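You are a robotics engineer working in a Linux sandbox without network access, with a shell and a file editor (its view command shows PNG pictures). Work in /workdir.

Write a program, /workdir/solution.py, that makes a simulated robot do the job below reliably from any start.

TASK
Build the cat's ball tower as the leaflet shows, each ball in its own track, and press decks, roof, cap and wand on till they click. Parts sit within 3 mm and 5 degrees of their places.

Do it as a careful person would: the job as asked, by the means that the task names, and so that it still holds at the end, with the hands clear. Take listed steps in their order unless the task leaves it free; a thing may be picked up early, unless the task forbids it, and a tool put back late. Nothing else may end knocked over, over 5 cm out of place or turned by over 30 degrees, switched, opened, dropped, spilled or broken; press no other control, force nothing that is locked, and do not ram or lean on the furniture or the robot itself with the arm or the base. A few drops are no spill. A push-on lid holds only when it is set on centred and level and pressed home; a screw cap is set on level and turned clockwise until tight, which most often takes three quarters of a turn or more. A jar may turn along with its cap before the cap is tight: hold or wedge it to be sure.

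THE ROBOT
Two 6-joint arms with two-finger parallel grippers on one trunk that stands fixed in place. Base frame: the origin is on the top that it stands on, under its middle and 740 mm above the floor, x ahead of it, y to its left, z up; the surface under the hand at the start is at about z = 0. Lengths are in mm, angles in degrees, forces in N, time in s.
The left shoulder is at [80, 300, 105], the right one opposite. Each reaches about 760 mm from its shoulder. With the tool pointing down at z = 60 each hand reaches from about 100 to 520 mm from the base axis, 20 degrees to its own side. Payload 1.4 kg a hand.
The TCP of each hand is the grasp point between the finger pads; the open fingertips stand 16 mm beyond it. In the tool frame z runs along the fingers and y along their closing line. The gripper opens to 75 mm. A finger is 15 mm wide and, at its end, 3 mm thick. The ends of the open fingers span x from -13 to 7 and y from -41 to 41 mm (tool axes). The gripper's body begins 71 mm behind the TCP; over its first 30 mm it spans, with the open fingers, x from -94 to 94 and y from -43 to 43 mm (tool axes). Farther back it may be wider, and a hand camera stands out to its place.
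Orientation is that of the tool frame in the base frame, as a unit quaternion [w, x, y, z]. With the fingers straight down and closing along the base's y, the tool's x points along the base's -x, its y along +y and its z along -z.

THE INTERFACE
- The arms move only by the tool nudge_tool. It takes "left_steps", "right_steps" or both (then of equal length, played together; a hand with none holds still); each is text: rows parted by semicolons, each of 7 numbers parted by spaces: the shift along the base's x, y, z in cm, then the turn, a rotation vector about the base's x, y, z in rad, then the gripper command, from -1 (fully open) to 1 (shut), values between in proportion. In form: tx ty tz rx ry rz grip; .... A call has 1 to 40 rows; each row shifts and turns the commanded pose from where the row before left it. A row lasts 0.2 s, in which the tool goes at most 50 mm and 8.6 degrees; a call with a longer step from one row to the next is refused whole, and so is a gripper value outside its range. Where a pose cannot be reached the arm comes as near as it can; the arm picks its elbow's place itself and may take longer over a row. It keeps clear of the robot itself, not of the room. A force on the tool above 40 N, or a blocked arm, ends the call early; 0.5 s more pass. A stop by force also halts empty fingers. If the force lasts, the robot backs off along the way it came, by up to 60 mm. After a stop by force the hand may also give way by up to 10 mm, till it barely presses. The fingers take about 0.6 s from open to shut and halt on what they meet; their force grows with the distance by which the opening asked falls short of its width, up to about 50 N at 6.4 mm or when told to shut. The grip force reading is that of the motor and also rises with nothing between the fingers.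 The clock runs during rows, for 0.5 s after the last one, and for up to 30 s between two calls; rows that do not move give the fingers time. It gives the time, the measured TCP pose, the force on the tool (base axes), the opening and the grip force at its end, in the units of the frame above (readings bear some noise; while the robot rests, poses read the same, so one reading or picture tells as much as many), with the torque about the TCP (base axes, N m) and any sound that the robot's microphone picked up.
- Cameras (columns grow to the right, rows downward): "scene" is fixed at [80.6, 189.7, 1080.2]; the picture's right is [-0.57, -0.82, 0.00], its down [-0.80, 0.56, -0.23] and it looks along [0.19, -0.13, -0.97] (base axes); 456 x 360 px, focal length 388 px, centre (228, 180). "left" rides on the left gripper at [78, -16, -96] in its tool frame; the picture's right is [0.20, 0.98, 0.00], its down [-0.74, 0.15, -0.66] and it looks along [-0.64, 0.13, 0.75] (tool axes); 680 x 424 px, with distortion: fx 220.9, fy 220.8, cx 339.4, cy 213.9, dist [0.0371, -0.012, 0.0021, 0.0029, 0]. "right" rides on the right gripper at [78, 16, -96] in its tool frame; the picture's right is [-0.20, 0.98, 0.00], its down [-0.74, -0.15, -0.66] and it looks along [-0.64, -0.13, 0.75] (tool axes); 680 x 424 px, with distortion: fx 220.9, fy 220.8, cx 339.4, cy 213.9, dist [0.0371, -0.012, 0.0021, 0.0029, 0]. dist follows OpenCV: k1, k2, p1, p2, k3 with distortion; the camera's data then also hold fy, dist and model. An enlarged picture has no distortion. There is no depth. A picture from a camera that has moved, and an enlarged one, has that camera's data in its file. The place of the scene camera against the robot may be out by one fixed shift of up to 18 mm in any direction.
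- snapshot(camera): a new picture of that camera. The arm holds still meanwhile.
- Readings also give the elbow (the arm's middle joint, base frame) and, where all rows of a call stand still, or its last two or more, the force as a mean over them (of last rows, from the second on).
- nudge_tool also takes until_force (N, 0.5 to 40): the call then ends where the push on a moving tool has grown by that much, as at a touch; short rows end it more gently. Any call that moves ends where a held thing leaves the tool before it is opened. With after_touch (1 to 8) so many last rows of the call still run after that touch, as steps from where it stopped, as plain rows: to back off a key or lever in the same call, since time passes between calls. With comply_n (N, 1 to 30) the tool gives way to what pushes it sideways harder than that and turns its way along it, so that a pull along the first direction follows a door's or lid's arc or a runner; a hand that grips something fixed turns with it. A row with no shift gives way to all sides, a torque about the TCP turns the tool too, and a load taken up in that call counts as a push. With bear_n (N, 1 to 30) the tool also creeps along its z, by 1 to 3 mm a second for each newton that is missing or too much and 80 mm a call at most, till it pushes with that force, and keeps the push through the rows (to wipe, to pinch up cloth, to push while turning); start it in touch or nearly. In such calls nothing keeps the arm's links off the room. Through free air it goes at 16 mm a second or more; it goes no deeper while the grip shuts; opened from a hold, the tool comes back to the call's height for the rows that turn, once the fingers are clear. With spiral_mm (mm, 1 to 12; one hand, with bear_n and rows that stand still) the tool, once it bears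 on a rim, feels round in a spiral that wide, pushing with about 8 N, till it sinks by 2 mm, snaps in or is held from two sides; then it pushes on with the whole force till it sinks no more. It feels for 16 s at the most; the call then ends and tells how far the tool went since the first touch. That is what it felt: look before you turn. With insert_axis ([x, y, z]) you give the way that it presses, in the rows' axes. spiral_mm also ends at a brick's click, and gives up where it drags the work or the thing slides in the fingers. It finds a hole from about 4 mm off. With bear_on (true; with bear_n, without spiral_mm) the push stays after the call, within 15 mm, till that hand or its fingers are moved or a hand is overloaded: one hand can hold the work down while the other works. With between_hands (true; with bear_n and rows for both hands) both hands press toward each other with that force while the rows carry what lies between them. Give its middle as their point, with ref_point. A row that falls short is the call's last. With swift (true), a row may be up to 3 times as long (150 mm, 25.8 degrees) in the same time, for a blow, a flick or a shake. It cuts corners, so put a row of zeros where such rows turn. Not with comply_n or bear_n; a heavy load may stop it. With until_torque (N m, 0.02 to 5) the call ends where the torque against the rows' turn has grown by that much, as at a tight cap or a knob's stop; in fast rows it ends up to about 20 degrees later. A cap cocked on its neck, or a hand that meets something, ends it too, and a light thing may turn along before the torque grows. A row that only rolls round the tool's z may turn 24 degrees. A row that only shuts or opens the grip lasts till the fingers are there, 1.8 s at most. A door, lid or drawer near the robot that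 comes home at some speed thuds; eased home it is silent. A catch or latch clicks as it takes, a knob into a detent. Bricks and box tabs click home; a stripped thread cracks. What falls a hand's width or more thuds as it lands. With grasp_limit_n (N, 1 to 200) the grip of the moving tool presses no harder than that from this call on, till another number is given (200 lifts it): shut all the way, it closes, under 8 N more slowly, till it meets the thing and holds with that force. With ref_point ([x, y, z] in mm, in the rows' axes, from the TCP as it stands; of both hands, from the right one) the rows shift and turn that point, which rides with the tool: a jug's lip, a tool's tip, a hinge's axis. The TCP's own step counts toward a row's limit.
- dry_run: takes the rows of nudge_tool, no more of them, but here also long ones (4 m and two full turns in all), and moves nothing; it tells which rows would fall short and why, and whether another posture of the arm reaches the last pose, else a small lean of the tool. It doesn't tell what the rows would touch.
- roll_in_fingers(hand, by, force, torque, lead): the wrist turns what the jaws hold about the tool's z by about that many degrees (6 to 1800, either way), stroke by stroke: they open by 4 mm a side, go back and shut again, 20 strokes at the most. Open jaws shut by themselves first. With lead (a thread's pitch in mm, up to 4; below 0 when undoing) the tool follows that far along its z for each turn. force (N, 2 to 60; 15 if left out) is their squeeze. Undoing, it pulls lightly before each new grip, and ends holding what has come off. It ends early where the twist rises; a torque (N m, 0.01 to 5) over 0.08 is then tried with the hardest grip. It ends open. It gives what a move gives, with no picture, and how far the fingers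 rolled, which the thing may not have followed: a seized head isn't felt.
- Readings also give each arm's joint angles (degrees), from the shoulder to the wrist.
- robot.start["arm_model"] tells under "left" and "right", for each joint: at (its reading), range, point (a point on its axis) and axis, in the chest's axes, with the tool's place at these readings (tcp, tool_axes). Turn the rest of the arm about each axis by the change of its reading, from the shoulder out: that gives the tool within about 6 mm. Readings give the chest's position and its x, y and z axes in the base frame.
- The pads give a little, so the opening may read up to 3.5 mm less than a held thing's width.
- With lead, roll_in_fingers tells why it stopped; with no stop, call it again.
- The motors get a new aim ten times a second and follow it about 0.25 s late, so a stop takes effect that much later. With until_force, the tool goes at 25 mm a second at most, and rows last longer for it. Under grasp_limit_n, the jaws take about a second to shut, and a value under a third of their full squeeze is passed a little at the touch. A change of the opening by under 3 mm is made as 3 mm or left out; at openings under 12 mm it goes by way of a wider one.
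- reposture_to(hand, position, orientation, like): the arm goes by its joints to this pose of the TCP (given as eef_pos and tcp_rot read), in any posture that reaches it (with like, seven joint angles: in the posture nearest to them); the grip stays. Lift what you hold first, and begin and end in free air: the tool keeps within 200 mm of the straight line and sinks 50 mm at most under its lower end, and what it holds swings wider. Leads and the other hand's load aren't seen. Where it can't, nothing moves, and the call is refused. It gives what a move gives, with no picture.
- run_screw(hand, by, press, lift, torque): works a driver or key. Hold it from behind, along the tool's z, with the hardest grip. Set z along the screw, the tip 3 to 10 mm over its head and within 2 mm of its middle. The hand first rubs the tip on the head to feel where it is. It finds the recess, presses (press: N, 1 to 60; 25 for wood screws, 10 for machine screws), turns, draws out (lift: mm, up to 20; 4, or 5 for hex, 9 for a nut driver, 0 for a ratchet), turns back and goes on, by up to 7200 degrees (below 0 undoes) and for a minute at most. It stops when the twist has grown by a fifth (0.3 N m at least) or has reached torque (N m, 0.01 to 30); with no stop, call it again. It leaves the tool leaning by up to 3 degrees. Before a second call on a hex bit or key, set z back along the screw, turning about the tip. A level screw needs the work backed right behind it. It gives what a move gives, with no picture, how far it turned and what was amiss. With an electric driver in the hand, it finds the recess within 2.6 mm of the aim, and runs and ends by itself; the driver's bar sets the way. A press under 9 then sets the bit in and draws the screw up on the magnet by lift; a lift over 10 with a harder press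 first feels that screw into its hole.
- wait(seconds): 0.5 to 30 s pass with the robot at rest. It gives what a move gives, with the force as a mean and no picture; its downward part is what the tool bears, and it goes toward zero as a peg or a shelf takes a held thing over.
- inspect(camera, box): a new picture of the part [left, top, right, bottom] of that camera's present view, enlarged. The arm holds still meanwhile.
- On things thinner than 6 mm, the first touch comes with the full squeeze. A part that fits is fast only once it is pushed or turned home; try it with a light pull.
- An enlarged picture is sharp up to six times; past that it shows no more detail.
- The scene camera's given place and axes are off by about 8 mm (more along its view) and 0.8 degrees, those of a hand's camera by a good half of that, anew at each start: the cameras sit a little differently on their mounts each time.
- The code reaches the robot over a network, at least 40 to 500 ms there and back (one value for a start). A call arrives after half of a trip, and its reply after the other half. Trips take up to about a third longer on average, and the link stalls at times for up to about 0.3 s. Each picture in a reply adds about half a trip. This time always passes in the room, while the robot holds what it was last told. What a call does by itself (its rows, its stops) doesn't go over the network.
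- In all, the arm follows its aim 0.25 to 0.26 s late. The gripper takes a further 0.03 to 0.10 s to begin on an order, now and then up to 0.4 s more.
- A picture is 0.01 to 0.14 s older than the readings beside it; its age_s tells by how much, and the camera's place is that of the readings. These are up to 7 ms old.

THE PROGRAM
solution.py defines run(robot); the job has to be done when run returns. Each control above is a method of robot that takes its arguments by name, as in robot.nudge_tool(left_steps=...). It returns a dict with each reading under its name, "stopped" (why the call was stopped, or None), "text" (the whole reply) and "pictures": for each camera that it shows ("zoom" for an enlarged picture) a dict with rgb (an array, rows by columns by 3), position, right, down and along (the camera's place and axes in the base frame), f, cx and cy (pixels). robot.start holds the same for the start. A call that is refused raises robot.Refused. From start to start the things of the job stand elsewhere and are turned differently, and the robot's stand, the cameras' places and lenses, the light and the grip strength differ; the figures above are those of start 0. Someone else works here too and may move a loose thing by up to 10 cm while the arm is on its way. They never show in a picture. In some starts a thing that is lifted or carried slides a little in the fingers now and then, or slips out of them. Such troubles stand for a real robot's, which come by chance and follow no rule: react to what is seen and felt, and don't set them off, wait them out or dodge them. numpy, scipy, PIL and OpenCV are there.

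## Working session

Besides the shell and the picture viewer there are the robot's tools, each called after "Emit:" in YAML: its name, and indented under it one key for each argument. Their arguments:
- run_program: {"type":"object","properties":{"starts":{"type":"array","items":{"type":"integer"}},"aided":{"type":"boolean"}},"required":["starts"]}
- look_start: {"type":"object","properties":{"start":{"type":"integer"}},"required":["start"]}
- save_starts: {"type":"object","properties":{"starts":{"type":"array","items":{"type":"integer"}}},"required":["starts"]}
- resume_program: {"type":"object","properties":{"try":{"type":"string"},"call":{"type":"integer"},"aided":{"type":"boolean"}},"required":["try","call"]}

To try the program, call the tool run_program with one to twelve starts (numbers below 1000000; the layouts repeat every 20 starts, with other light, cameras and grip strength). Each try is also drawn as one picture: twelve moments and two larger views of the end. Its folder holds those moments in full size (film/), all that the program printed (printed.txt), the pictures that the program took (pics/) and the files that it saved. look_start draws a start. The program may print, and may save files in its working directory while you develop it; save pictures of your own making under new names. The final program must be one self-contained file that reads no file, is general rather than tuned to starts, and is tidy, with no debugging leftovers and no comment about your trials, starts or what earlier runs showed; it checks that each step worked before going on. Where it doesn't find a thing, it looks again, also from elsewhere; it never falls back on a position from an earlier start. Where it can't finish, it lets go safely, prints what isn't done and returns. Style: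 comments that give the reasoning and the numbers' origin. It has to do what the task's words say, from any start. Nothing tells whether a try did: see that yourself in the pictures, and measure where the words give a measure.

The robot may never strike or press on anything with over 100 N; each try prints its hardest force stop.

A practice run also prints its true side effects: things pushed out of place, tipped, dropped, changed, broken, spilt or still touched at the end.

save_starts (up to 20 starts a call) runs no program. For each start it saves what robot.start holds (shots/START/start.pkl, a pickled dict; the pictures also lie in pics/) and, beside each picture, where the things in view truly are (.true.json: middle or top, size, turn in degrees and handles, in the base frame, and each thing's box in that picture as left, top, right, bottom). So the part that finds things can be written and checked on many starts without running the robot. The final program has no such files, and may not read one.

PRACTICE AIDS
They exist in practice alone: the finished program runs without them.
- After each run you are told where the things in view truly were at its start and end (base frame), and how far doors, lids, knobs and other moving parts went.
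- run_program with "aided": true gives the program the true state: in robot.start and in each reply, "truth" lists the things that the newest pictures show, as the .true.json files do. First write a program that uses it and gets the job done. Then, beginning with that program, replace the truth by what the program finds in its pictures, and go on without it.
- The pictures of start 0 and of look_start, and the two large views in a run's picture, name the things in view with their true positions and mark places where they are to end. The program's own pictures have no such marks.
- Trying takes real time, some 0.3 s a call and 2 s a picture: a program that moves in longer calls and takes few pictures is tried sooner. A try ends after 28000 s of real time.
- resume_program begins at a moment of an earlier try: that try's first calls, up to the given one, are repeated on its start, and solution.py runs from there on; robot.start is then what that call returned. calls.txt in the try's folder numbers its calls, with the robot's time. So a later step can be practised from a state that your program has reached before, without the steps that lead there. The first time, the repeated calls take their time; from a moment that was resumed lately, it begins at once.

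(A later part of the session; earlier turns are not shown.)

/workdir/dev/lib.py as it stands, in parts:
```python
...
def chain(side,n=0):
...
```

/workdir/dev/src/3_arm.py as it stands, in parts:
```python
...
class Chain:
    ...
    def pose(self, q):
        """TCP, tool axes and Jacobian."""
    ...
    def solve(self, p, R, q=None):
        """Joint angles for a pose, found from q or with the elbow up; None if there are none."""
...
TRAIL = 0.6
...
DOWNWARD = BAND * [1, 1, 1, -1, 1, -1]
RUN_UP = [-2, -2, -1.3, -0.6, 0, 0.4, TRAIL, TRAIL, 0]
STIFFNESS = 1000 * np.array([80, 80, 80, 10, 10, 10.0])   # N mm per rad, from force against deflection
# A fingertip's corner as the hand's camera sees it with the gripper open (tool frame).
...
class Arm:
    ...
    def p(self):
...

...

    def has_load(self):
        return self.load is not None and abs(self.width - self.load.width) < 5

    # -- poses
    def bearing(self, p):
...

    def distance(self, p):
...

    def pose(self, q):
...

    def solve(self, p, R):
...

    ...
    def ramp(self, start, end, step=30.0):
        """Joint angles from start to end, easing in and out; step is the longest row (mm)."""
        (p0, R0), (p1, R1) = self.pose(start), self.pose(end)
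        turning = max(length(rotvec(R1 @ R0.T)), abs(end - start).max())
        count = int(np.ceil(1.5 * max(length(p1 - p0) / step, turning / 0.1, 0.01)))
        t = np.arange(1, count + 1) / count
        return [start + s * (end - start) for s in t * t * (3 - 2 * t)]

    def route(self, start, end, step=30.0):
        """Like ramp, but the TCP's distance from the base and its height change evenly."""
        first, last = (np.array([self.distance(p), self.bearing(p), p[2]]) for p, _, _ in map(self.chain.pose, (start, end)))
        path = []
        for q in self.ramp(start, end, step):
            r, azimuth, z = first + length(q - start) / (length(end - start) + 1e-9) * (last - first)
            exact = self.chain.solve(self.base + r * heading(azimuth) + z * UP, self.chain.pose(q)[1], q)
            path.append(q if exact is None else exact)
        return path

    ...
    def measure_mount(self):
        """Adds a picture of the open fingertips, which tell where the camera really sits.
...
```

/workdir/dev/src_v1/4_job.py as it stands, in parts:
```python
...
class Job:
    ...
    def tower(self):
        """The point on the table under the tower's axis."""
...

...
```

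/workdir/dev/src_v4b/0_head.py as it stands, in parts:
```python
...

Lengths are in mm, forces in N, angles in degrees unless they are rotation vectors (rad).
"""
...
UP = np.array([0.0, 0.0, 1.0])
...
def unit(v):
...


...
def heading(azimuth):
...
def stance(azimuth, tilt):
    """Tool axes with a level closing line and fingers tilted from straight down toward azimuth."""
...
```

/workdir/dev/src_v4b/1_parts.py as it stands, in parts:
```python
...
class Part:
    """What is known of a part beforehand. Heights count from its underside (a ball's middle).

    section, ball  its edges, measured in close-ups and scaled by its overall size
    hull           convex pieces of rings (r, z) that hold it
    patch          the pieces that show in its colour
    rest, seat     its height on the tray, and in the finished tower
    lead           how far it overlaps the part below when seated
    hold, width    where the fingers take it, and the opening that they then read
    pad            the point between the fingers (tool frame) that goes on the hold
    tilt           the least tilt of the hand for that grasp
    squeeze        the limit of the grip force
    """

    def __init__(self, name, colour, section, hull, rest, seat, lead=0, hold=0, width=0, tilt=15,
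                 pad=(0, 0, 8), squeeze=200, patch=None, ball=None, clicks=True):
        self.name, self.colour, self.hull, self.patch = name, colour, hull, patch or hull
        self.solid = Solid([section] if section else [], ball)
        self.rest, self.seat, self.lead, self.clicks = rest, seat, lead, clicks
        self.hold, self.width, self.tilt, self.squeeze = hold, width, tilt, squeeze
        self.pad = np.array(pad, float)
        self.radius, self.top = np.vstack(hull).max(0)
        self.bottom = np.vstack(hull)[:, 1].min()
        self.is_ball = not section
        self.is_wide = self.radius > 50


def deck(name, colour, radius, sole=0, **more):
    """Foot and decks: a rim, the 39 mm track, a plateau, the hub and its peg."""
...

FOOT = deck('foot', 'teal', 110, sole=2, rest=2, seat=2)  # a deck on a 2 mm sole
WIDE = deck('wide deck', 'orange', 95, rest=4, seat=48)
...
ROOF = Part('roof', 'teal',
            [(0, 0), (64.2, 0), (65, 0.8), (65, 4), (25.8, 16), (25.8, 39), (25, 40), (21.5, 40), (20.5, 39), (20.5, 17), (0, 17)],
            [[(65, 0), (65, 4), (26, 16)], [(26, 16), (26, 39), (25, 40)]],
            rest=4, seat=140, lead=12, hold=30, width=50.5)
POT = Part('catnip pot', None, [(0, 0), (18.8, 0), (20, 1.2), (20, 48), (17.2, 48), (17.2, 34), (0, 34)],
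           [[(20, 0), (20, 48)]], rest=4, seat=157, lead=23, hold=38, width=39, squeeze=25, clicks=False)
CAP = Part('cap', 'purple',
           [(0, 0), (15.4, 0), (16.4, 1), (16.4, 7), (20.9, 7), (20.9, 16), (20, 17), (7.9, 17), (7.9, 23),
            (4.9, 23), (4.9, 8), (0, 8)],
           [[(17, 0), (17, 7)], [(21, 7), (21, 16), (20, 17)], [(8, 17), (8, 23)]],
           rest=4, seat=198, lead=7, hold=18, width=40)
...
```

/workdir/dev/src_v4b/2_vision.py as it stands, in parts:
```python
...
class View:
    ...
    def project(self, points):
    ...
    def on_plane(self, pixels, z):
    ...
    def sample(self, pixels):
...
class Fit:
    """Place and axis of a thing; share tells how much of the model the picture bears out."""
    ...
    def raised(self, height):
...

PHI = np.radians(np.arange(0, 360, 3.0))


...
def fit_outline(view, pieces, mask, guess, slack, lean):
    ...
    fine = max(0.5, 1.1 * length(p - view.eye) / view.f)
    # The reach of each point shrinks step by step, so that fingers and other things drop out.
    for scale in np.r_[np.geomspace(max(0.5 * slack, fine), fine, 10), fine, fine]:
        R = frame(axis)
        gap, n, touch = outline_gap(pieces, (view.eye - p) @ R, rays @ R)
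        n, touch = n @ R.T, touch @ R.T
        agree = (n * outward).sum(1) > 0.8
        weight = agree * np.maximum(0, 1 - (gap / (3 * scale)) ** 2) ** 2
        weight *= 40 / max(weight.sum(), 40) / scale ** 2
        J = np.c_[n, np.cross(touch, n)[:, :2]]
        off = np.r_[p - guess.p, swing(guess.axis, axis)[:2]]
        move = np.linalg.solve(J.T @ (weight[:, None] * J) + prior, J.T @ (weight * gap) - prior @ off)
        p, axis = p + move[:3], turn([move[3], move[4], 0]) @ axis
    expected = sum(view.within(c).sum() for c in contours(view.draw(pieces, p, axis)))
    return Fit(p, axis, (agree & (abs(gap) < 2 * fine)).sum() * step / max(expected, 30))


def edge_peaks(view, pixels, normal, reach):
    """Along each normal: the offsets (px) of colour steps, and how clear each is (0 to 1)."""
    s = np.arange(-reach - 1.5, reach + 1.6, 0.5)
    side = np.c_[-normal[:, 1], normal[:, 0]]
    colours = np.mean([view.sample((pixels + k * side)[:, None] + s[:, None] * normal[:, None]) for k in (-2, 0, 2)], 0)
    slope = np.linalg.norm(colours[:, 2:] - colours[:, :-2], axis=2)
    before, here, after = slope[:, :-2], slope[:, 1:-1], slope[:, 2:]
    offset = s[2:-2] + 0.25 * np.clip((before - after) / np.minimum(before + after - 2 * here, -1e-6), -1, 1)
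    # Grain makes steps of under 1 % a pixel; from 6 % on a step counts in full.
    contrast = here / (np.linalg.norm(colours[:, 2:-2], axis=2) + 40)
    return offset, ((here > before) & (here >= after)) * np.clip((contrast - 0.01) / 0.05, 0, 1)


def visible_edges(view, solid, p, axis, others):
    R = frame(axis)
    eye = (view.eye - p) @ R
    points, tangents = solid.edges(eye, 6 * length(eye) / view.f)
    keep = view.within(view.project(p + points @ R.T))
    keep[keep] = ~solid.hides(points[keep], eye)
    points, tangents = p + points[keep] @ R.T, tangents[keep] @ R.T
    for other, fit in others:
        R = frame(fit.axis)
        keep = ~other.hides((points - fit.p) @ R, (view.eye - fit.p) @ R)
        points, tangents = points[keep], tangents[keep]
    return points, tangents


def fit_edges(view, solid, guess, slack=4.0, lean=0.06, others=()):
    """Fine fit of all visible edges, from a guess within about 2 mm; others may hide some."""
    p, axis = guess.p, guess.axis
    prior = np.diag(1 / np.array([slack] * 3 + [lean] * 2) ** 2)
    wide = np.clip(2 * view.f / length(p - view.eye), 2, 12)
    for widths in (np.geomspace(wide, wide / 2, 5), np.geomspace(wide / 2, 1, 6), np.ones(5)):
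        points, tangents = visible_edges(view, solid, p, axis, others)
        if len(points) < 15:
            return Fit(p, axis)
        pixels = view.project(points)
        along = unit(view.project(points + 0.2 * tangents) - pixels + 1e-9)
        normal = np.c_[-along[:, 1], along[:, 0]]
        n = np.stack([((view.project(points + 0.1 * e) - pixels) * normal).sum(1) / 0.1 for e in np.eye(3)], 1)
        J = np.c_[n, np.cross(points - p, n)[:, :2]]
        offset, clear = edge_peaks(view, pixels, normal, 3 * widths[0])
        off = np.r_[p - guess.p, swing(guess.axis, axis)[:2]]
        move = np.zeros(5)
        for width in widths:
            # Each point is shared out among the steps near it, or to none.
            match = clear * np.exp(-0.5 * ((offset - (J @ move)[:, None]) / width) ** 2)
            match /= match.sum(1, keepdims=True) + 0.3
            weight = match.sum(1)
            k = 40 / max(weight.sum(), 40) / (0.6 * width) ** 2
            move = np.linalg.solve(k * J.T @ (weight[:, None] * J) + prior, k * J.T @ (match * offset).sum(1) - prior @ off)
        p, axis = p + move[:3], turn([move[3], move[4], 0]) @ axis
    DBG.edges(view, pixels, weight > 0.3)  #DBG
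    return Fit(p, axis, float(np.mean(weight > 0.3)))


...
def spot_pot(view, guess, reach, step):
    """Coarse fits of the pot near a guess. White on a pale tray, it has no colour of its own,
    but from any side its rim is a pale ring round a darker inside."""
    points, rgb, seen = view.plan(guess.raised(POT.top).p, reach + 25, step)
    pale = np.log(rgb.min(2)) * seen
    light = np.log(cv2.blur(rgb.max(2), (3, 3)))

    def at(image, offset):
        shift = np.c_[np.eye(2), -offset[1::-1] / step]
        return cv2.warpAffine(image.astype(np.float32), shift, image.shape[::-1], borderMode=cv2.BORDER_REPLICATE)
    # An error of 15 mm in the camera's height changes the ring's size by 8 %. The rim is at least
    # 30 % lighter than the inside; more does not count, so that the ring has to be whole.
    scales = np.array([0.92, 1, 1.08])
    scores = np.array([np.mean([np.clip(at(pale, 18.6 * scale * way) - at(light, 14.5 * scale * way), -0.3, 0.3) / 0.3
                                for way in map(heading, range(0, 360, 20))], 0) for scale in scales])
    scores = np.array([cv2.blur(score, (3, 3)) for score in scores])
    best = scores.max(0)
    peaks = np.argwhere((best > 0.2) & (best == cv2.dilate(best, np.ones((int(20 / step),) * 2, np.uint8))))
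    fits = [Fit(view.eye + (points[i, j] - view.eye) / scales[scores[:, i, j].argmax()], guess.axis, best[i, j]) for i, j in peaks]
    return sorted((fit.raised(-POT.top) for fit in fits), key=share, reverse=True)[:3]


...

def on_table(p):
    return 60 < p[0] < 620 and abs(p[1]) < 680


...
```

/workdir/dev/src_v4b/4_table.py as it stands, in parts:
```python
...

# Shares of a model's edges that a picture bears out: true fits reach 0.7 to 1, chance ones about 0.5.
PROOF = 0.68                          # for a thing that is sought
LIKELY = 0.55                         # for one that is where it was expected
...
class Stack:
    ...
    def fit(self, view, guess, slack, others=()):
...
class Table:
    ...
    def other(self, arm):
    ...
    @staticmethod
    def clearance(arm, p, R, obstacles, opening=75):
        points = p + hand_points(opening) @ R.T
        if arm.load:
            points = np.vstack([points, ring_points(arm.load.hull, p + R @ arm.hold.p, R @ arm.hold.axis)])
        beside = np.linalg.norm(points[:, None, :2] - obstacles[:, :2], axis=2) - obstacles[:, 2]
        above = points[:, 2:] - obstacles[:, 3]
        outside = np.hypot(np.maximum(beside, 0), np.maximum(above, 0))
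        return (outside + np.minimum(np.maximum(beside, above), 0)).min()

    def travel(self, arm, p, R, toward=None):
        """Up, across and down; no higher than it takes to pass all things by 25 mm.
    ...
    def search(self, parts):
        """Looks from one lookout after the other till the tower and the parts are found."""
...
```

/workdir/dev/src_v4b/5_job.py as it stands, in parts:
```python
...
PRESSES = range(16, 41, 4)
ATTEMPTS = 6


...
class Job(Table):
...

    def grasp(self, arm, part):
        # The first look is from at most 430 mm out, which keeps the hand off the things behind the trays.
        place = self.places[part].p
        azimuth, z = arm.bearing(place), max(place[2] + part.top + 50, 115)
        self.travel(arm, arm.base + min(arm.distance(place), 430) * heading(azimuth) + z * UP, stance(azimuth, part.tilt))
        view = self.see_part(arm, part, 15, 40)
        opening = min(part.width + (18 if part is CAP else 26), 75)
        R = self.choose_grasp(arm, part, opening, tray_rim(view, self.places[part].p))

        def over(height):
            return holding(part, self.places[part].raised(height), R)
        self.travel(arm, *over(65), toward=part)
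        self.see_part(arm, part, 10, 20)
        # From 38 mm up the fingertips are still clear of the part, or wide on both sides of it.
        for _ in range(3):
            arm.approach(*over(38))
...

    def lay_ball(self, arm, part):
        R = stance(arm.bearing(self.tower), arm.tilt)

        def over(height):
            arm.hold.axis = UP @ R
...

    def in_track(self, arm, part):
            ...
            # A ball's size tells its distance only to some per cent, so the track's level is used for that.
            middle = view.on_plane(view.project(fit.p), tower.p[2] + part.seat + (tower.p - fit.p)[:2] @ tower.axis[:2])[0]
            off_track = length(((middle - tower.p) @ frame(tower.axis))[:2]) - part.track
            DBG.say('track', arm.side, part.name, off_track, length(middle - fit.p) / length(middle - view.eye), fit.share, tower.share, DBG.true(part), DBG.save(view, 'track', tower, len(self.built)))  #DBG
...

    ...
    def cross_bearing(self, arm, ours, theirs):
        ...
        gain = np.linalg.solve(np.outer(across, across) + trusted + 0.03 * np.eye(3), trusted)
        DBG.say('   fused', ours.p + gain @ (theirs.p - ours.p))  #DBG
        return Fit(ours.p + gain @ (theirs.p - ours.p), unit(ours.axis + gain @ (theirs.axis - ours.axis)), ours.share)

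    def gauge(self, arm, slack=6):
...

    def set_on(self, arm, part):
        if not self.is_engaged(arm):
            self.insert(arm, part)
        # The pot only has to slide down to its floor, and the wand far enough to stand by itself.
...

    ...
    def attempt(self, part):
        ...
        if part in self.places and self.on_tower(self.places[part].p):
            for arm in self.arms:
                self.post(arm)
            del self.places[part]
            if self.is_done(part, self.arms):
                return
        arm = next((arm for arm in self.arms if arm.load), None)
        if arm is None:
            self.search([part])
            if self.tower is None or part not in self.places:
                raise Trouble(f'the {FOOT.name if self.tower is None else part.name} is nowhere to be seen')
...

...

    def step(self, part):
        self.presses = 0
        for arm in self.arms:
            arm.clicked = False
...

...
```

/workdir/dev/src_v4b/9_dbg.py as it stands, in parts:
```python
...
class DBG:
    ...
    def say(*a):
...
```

```bash
cd /workdir && python3 - <<'EOF'
def sub(f,a,b,n=1):
    s=open(f).read(); assert s.count(a)==n,(f,a,s.count(a)); open(f,'w').write(s.replace(a,b))
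f='dev/src/0_head.py'
sub(f,'''Lengths are in mm,''','''Each step is checked in a picture before the next begins. After a trouble the hands get clear
and the step goes on from wherever the part is seen then.

Lengths are in mm,''')
f='dev/src/1_parts.py'
sub(f,'''            [(0, 0), (64.2, 0), (65, 0.8), (65, 4), (25.8, 16), (25.8, 39), (25, 40), (21.5, 40), (20.5, 39), (20.5, 17), (0, 17)],
''','''            [(0, 0), (64.2, 0), (65, 0.8), (65, 4), (25.8, 16), (25.8, 39), (25, 40), (21.5, 40), (20.5, 39),
             (20.5, 17), (0, 17)],
''')
sub(f,'''    tilt           the least tilt of the hand for that grasp
    squeeze        the limit of the grip force
''','''    tilt           the least tilt of the hand for that grasp
    squeeze        the limit of the grip force: low for the hollow balls and the thin pot, else none (200)
''')
sub(f,'''FOOT = deck(''','''# The trays' floors are 4 mm thick, and each storey is as high as its hub: 46 mm.
FOOT = deck(''')
f='dev/src/2_vision.py'
sub(f,'''    colours = np.mean([view.sample((pixels + k * side)[:, None] + s[:, None] * normal[:, None]) for k in (-2, 0, 2)], 0)
''','''    across = s[:, None] * normal[:, None]
    colours = np.mean([view.sample((pixels + k * side)[:, None] + across) for k in (-2, 0, 2)], 0)
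''')
sub(f,'''            move = np.linalg.solve(k * J.T @ (weight[:, None] * J) + prior, k * J.T @ (match * offset).sum(1) - prior @ off)
''','''            pull = k * J.T @ (match * offset).sum(1) - prior @ off
            move = np.linalg.solve(k * J.T @ (weight[:, None] * J) + prior, pull)
''')
sub(f,'''    fits = [Fit(view.eye + (points[i, j] - view.eye) / scales[scores[:, i, j].argmax()], guess.axis, best[i, j]) for i, j in peaks]
    return sorted((fit.raised(-POT.top) for fit in fits), key=share, reverse=True)[:3]
''','''    rims = [Fit(view.eye + (points[i, j] - view.eye) / scales[scores[:, i, j].argmax()], guess.axis, best[i, j])
            for i, j in peaks]
    return sorted((rim.raised(-POT.top) for rim in rims), key=share, reverse=True)[:3]
''')
sub(f,'''        weight *= 40 / max(weight.sum(), 40) / scale ** 2
''','''        weight *= INDEPENDENT / max(weight.sum(), INDEPENDENT) / scale ** 2
''')
sub(f,'''k = 40 / max(weight.sum(), 40) / (0.6 * width) ** 2''','''k = INDEPENDENT / max(weight.sum(), INDEPENDENT) / (0.6 * width) ** 2''')
sub(f,'''PHI = np.radians(np.arange(0, 360, 3.0))
''','''# Neighbouring edge points err alike, so against the guess they count as no more than this many.
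INDEPENDENT = 40
PHI = np.radians(np.arange(0, 360, 3.0))                  # the tangent planes that stand for a hull
''')
sub(f,'''def on_table(p):
''','''def on_table(p):
    """Is it before the robot, within the span of its two arms?"""
''')
sub(f,'''def visible_edges(view, solid, p, axis, others):
''','''def visible_edges(view, solid, p, axis, others):
    """Edge points about 6 px apart, with their tangents, that neither the solid itself nor the others hide."""
''')
f='dev/src/3_arm.py'
sub(f,'''        first, last = (np.array([self.distance(p), self.bearing(p), p[2]]) for p, _, _ in map(self.chain.pose, (start, end)))
''','''        ends = [self.chain.pose(q)[0] for q in (start, end)]
        first, last = (np.array([self.distance(p), self.bearing(p), p[2]]) for p in ends)
''')
sub(f,'''        count = int(np.ceil(''','''        # Easing makes the middle rows 1.5 times the mean; 0.1 rad keeps them under the 8.6 degrees allowed.
        count = int(np.ceil(''')
sub(f,'''RUN_UP = [-2, -2, -1.3, -0.6, 0, 0.4, TRAIL, TRAIL, 0]
''','''RUN_UP = [-2, -2, -1.3, -0.6, 0, 0.4, TRAIL, TRAIL, 0]    # multiples of DOWNWARD, row by row
''')
sub(f,'''    def has_load(self):
''','''    def has_load(self):
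        """The pads give up to 3.5 mm, so the opening may differ a little from the part's width."""
''')
f='dev/src/4_table.py'
sub(f,'''# Shares of a model's edges that a picture bears out: true fits reach 0.7 to 1, chance ones about 0.5.
''','''# Shares of a model's edges that a picture has to bear out. Clutter alone can match about half of them.
''')
sub(f,'''    def clearance(arm, p, R, obstacles, opening=75):
''','''    def clearance(arm, p, R, obstacles, opening=75):
        """The least gap between the obstacles and the hand with its load; negative if they meet."""
''')
f='dev/src/5_job.py'
sub(f,'''        self.travel(arm, arm.base + min(arm.distance(place), 430) * heading(azimuth) + z * UP, stance(azimuth, part.tilt))
''','''        reach = min(arm.distance(place), 430)
        self.travel(arm, arm.base + reach * heading(azimuth) + z * UP, stance(azimuth, part.tilt))
''')
sub(f,'''        opening = min(part.width + (18 if part is CAP else 26), 75)
''','''        # 13 mm to spare on each side; less for the flat cap, beside which the fingers go down to the tray's rim.
        opening = min(part.width + (18 if part is CAP else 26), 75)
''')
sub(f,'''            middle = view.on_plane(view.project(fit.p), tower.p[2] + part.seat + (tower.p - fit.p)[:2] @ tower.axis[:2])[0]
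''','''            level = tower.p[2] + part.seat + (tower.p - fit.p)[:2] @ tower.axis[:2]
            middle = view.on_plane(view.project(fit.p), level)[0]
''')
sub(f,'''        DBG.say('   fused', ours.p + gain @ (theirs.p - ours.p))  #DBG
        return Fit(ours.p + gain @ (theirs.p - ours.p), unit(ours.axis + gain @ (theirs.axis - ours.axis)), ours.share)
''','''        p, axis = ours.p + gain @ (theirs.p - ours.p), ours.axis + gain @ (theirs.axis - ours.axis)
        DBG.say('   fused', p)  #DBG
        return Fit(p, unit(axis), ours.share)
''')
sub(f,'''ATTEMPTS = 6
''','''ATTEMPTS = 6                          # for each step: enough for a moved part, a slip and a miss or two
''')
sub(f,'''    def grasp(self, arm, part):
''','''    def grasp(self, arm, part):
        """Closes in on a part in stages, with a look after each, and shuts the fingers on it."""
''')
sub(f,'''    def lay_ball(self, arm, part):
''','''    def lay_ball(self, arm, part):
        """Lowers the ball right into its track before letting go, so that it neither drops nor bounces."""
''')
sub(f,'''    def set_on(self, arm, part):
''','''    def set_on(self, arm, part):
        """Puts the part in its mouth, presses it home and lets go."""
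''')
sub(f,'''    def step(self, part):
''','''    def step(self, part):
        """One step of the leaflet; tells whether it is done."""
''')
sub(f,'''        for arm in self.arms:
            arm.measure_mount()
        self.search(self.to_do)
        while self.to_do:
''','''        try:
            for arm in self.arms:
                arm.measure_mount()
            self.search(self.to_do)
        except Trouble as trouble:
            # Each step looks again for what it needs.
            print(f'Trouble in looking round: {trouble}.')
        while self.to_do:
''')
EOF
python3 dev/build.py final && awk 'length>118{print FILENAME": "FNR": "length": "$0}' solution.py; grep -n -i "DBG\|truth\|start[0-9]\|trial\|run [0-9]" solution.py; wc -l solution.py; cat dev/build.py; python3 - <<'EOF'
import ast,collections
src=open('/workdir/solution.py').read(); t=ast.parse(src)
defs=collections.Counter(); uses=collections.Counter()
for n in ast.walk(t):
    if isinstance(n,(ast.FunctionDef,ast.ClassDef)): defs[n.name]+=1
    elif isinstance(n,ast.Name): (uses if isinstance(n.ctx,ast.Load) else defs)[n.id]+=1
    elif isinstance(n,ast.Attribute): (uses if isinstance(n.ctx,ast.Load) else defs)[n.attr]+=1
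    elif isinstance(n,ast.arg): defs[n.arg]+=1
print('unused',[d for d in defs if not uses[d]])
import builtins
names={n.id for n in ast.walk(t) if isinstance(n,ast.Name) and isinstance(n.ctx,ast.Load)}
print('undefined',[n for n in names if n not in defs and not hasattr(builtins,n)])
EOF
```

```text
3:The arms are soft and their readings lie up to 16 mm and 6 degrees from the truth, so every
1532 solution.py
import sys,glob,re
mode=sys.argv[1] if len(sys.argv)>1 else 'dev'
files=sorted(glob.glob('/workdir/dev/src/[0-8]*.py'))
text='\n\n'.join(open(f).read().rstrip('\n')+'\n' for f in files)
if mode=='final': text=''.join(l for l in text.splitlines(True) if not l.rstrip().endswith('#DBG'))
else:
    text+='\n\n'+open('/workdir/dev/src/9_dbg.py').read()
    if mode!='dev': text+='\n\n'+open(mode).read()
open('/workdir/solution.py','w').write(text); compile(text,'solution.py','exec')
unused ['_']
undefined ['cv2', 'trouble', 'Rotation', 'np', 'refusal']
```

```bash
cd /workdir && sed -i 's/degrees from the truth, so every/degrees from their real pose, so every/' dev/src/0_head.py && python3 - <<'EOF'
f='/workdir/dev/src/0_head.py'
s=open(f).read()
a=s.index('The arms are soft'); b=s.index('Each step is checked')
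s=s[:a]+'''The arms are soft and their readings lie up to 16 mm and 6 degrees from their real pose, so every
grasp and every fit is steered by pictures. All parts are solids of revolution: a model of their
edges, fitted to one picture, gives place and axis. While one hand carries a part, the other hand's
camera watches part and tower from the side and measures the one against the other.

'''+s[b:]
open(f,'w').write(s)
EOF
python3 dev/build.py dev
```

```text
(no output)
```

Emit:
run_program:
  starts: [43,14,12]
  aided: true

```text
start 43: the program ran to its end; ended at 615 s after 310 calls; force stops 0; side effects: none; picture: runs/024_start43/film.png
truly, at the start (base frame, mm): ball tower foot middle [325.0, -99.0, 30.0], turned -85.0 degrees; track ball middle [232.0, 240.0, 22.0], turned -90.0 degrees; track ball middle [232.0, 170.0, 22.0], turned -90.0 degrees; track ball middle [232.0, 100.0, 22.0], turned -90.0 degrees; catnip pot middle [235.0, -282.0, 28.0], turned -99.0 degrees; wide deck middle [385.0, 170.0, 33.0], turned -90.0 degrees; narrow deck middle [412.0, -374.0, 33.0], turned -99.0 degrees; tower roof middle [258.0, -414.0, 24.0], turned -99.0 degrees; vented cap middle [306.0, -292.0, 16.0], turned -99.0 degrees; teaser wand middle [449.0, -489.0, 59.0], turned -99.0 degrees; parts tray middle [343.0, -384.0, 9.0], turned -99.0 degrees; parts tray middle [340.0, 170.0, 7.0], turned -90.0 degrees; leaflet middle [617.0, 162.0, 133.0], turned -88.0 degrees; orange t-shirt middle [623.0, -191.0, 32.0], its own corners (two of the hem, then the upper outer ends) [[544.0, -195.0, 1.0], [616.0, -187.0, 1.0], [672.0, -289.0, 1.0], [568.0, -114.0, 1.0]], the middle of its top edge [707.0, -214.0, 5.0], 21% lying open
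truly, at the end (base frame, mm): ball tower foot middle [325.0, -99.0, 30.0], turned -85.0 degrees; track ball middle [277.0, -24.0, 24.0], turned -87.0 degrees; track ball middle [285.0, -37.0, 70.0], turned -110.0 degrees; track ball middle [293.0, -50.0, 116.0], turned -98.0 degrees; catnip pot middle [326.0, -99.0, 181.0], turned -22.0 degrees; wide deck middle [325.0, -99.0, 77.0], turned -124.0 degrees; narrow deck middle [325.0, -99.0, 123.0], turned -51.0 degrees; tower roof middle [325.0, -99.0, 160.0], turned -35.0 degrees; vented cap middle [326.0, -99.0, 210.0], turned -127.0 degrees; teaser wand middle [326.0, -99.0, 264.0], turned -37.0 degrees; parts tray middle [343.0, -384.0, 9.0], turned -99.0 degrees; parts tray middle [340.0, 170.0, 7.0], turned -90.0 degrees; leaflet middle [617.0, 162.0, 133.0], turned -88.0 degrees; orange t-shirt middle [623.0, -191.0, 32.0], its own corners (two of the hem, then the upper outer ends) [[544.0, -195.0, 1.0], [616.0, -187.0, 1.0], [672.0, -289.0, 1.0], [568.0, -114.0, 1.0]], the middle of its top edge [707.0, -214.0, 5.0], 21% lying open

start 14: the program ran to its end; ended at 556 s after 309 calls; force stops 0; side effects: none; picture: runs/024_start14/film.png
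truly, at the start (base frame, mm): ball tower foot middle [380.0, -150.0, 30.0], turned -90.0 degrees; track ball middle [282.0, 186.0, 22.0], turned -93.0 degrees; track ball middle [279.0, 116.0, 22.0], turned -93.0 degrees; track ball middle [275.0, 46.0, 22.0], turned -93.0 degrees; catnip pot middle [258.0, -327.0, 28.0], turned -89.0 degrees; wide deck middle [431.0, 109.0, 33.0], turned -93.0 degrees; narrow deck middle [447.0, -389.0, 33.0], turned -89.0 degrees; tower roof middle [302.0, -454.0, 24.0], turned -89.0 degrees; vented cap middle [330.0, -326.0, 16.0], turned -89.0 degrees; teaser wand middle [503.0, -497.0, 59.0], turned -89.0 degrees; parts tray middle [386.0, 111.0, 7.0], turned -93.0 degrees; leaflet middle [660.0, 140.0, 133.0], turned -90.0 degrees; parts tray middle [381.0, -410.0, 9.0], turned -89.0 degrees
truly, at the end (base frame, mm): ball tower foot middle [380.0, -150.0, 30.0], turned -90.0 degrees; track ball middle [325.0, -79.0, 24.0], turned -119.0 degrees; track ball middle [336.0, -92.0, 70.0], turned -126.0 degrees; track ball middle [344.0, -104.0, 116.0], turned -97.0 degrees; catnip pot middle [380.0, -150.0, 181.0], turned -47.0 degrees; wide deck middle [380.0, -150.0, 77.0], turned -121.0 degrees; narrow deck middle [380.0, -150.0, 123.0], turned -50.0 degrees; tower roof middle [380.0, -150.0, 160.0], turned -30.0 degrees; vented cap middle [380.0, -150.0, 210.0], turned -139.0 degrees; teaser wand middle [380.0, -150.0, 264.0], turned -40.0 degrees; parts tray middle [382.0, -410.0, 9.0], turned -89.0 degrees; parts tray middle [386.0, 111.0, 7.0], turned -93.0 degrees; orange t-shirt middle [673.0, -241.0, 32.0], its own corners (two of the hem, then the upper outer ends) [[594.0, -245.0, 1.0], [666.0, -237.0, 1.0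], [722.0, -339.0, 1.0], [618.0, -164.0, 1.0]], the middle of its top edge [757.0, -264.0, 5.0], 21% lying open; leaflet middle [660.0, 140.0, 133.0], turned -90.0 degrees
Trouble with the catnip pot: the catnip pot is not where it was.

start 12: the program ran to its end; ended at 581 s after 298 calls; force stops 0; side effects: none; picture: runs/024_start12/film.png
truly, at the start (base frame, mm): ball tower foot middle [344.0, 0.0, 30.0], turned 87.0 degrees; track ball middle [282.0, 340.0, 22.0], turned -90.0 degrees; track ball middle [282.0, 270.0, 22.0], turned -90.0 degrees; track ball middle [282.0, 200.0, 22.0], turned -90.0 degrees; catnip pot middle [252.0, -213.0, 28.0], turned -86.0 degrees; wide deck middle [435.0, 270.0, 33.0], turned -90.0 degrees; narrow deck middle [444.0, -265.0, 33.0], turned -86.0 degrees; tower roof middle [303.0, -338.0, 24.0], turned -86.0 degrees; vented cap middle [324.0, -208.0, 16.0], turned -86.0 degrees; teaser wand middle [506.0, -369.0, 59.0], turned -86.0 degrees; parts tray middle [390.0, 270.0, 7.0], turned -90.0 degrees; parts tray middle [380.0, -290.0, 9.0], turned -86.0 degrees; leaflet middle [660.0, 290.0, 133.0], turned -90.0 degrees; orange t-shirt middle [673.0, -91.0, 32.0], its own corners (two of the hem, then the upper outer ends) [[594.0, -95.0, 1.0], [666.0, -87.0, 1.0], [722.0, -189.0, 1.0], [618.0, -14.0, 1.0]], the middle of its top edge [757.0, -114.0, 5.0], 21% lying open
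truly, at the end (base frame, mm): ball tower foot middle [344.0, 0.0, 30.0], turned 87.0 degrees; track ball middle [279.0, 61.0, 24.0], turned -148.0 degrees; track ball middle [291.0, 51.0, 70.0], turned -130.0 degrees; track ball middle [301.0, 41.0, 116.0], turned -114.0 degrees; catnip pot middle [344.0, 0.0, 181.0], turned -36.0 degrees; wide deck middle [344.0, 0.0, 77.0], turned -133.0 degrees; narrow deck middle [344.0, 0.0, 123.0], turned -44.0 degrees; tower roof middle [344.0, 0.0, 160.0], turned -30.0 degrees; vented cap middle [344.0, 0.0, 210.0], turned -120.0 degrees; teaser wand middle [344.0, 0.0, 264.0], turned -27.0 degrees; parts tray middle [380.0, -290.0, 9.0], turned -86.0 degrees; parts tray middle [390.0, 270.0, 7.0], turned -90.0 degrees; leaflet middle [660.0, 290.0, 133.0], turned -90.0 degrees
```

```bash
cd /workdir && grep "^mount" runs/024_start43/log.txt | head -5; grep "^see right cap" runs/024_start43/log.txt | cut -c1-120; cp -r dev/src dev/src_v5; python3 dev/build.py final; grep -c DBG solution.py; md5sum solution.py; grep -n "open(\|import " solution.py
```

```text
mount left [-1.8  2.5 -4.3] 0.21
mount right [ 11.    2.6 -10. ] 0.03
mount left [-1.8  2.5 -4.2] 0.21
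mount right [ 11.    2.6 -10. ] 0.03
see right cap [ 312.6 -294.2    6.4] [16.9  7.2  2.4] 0.96 0.92 TRUE [306.0, -292.0] 4.0 tilt 0 [v93]
see right cap [ 301.5 -278.2    5.2] [-11.1  16.    1.2] 5.3 0.85 TRUE [306.0, -292.0] 4.0 tilt 0 [v94]
see right cap [ 303.  -281.5    1.8] [ 1.5 -3.2 -2.2] 5.25 0.93 TRUE [306.0, -292.0] 4.0 tilt 0 [v95]
0
5aa0df44e9ca0ccf9ae00e2f70d4dc5d  solution.py
13:import cv2
14:import numpy as np
15:from scipy.spatial.transform import Rotation
```

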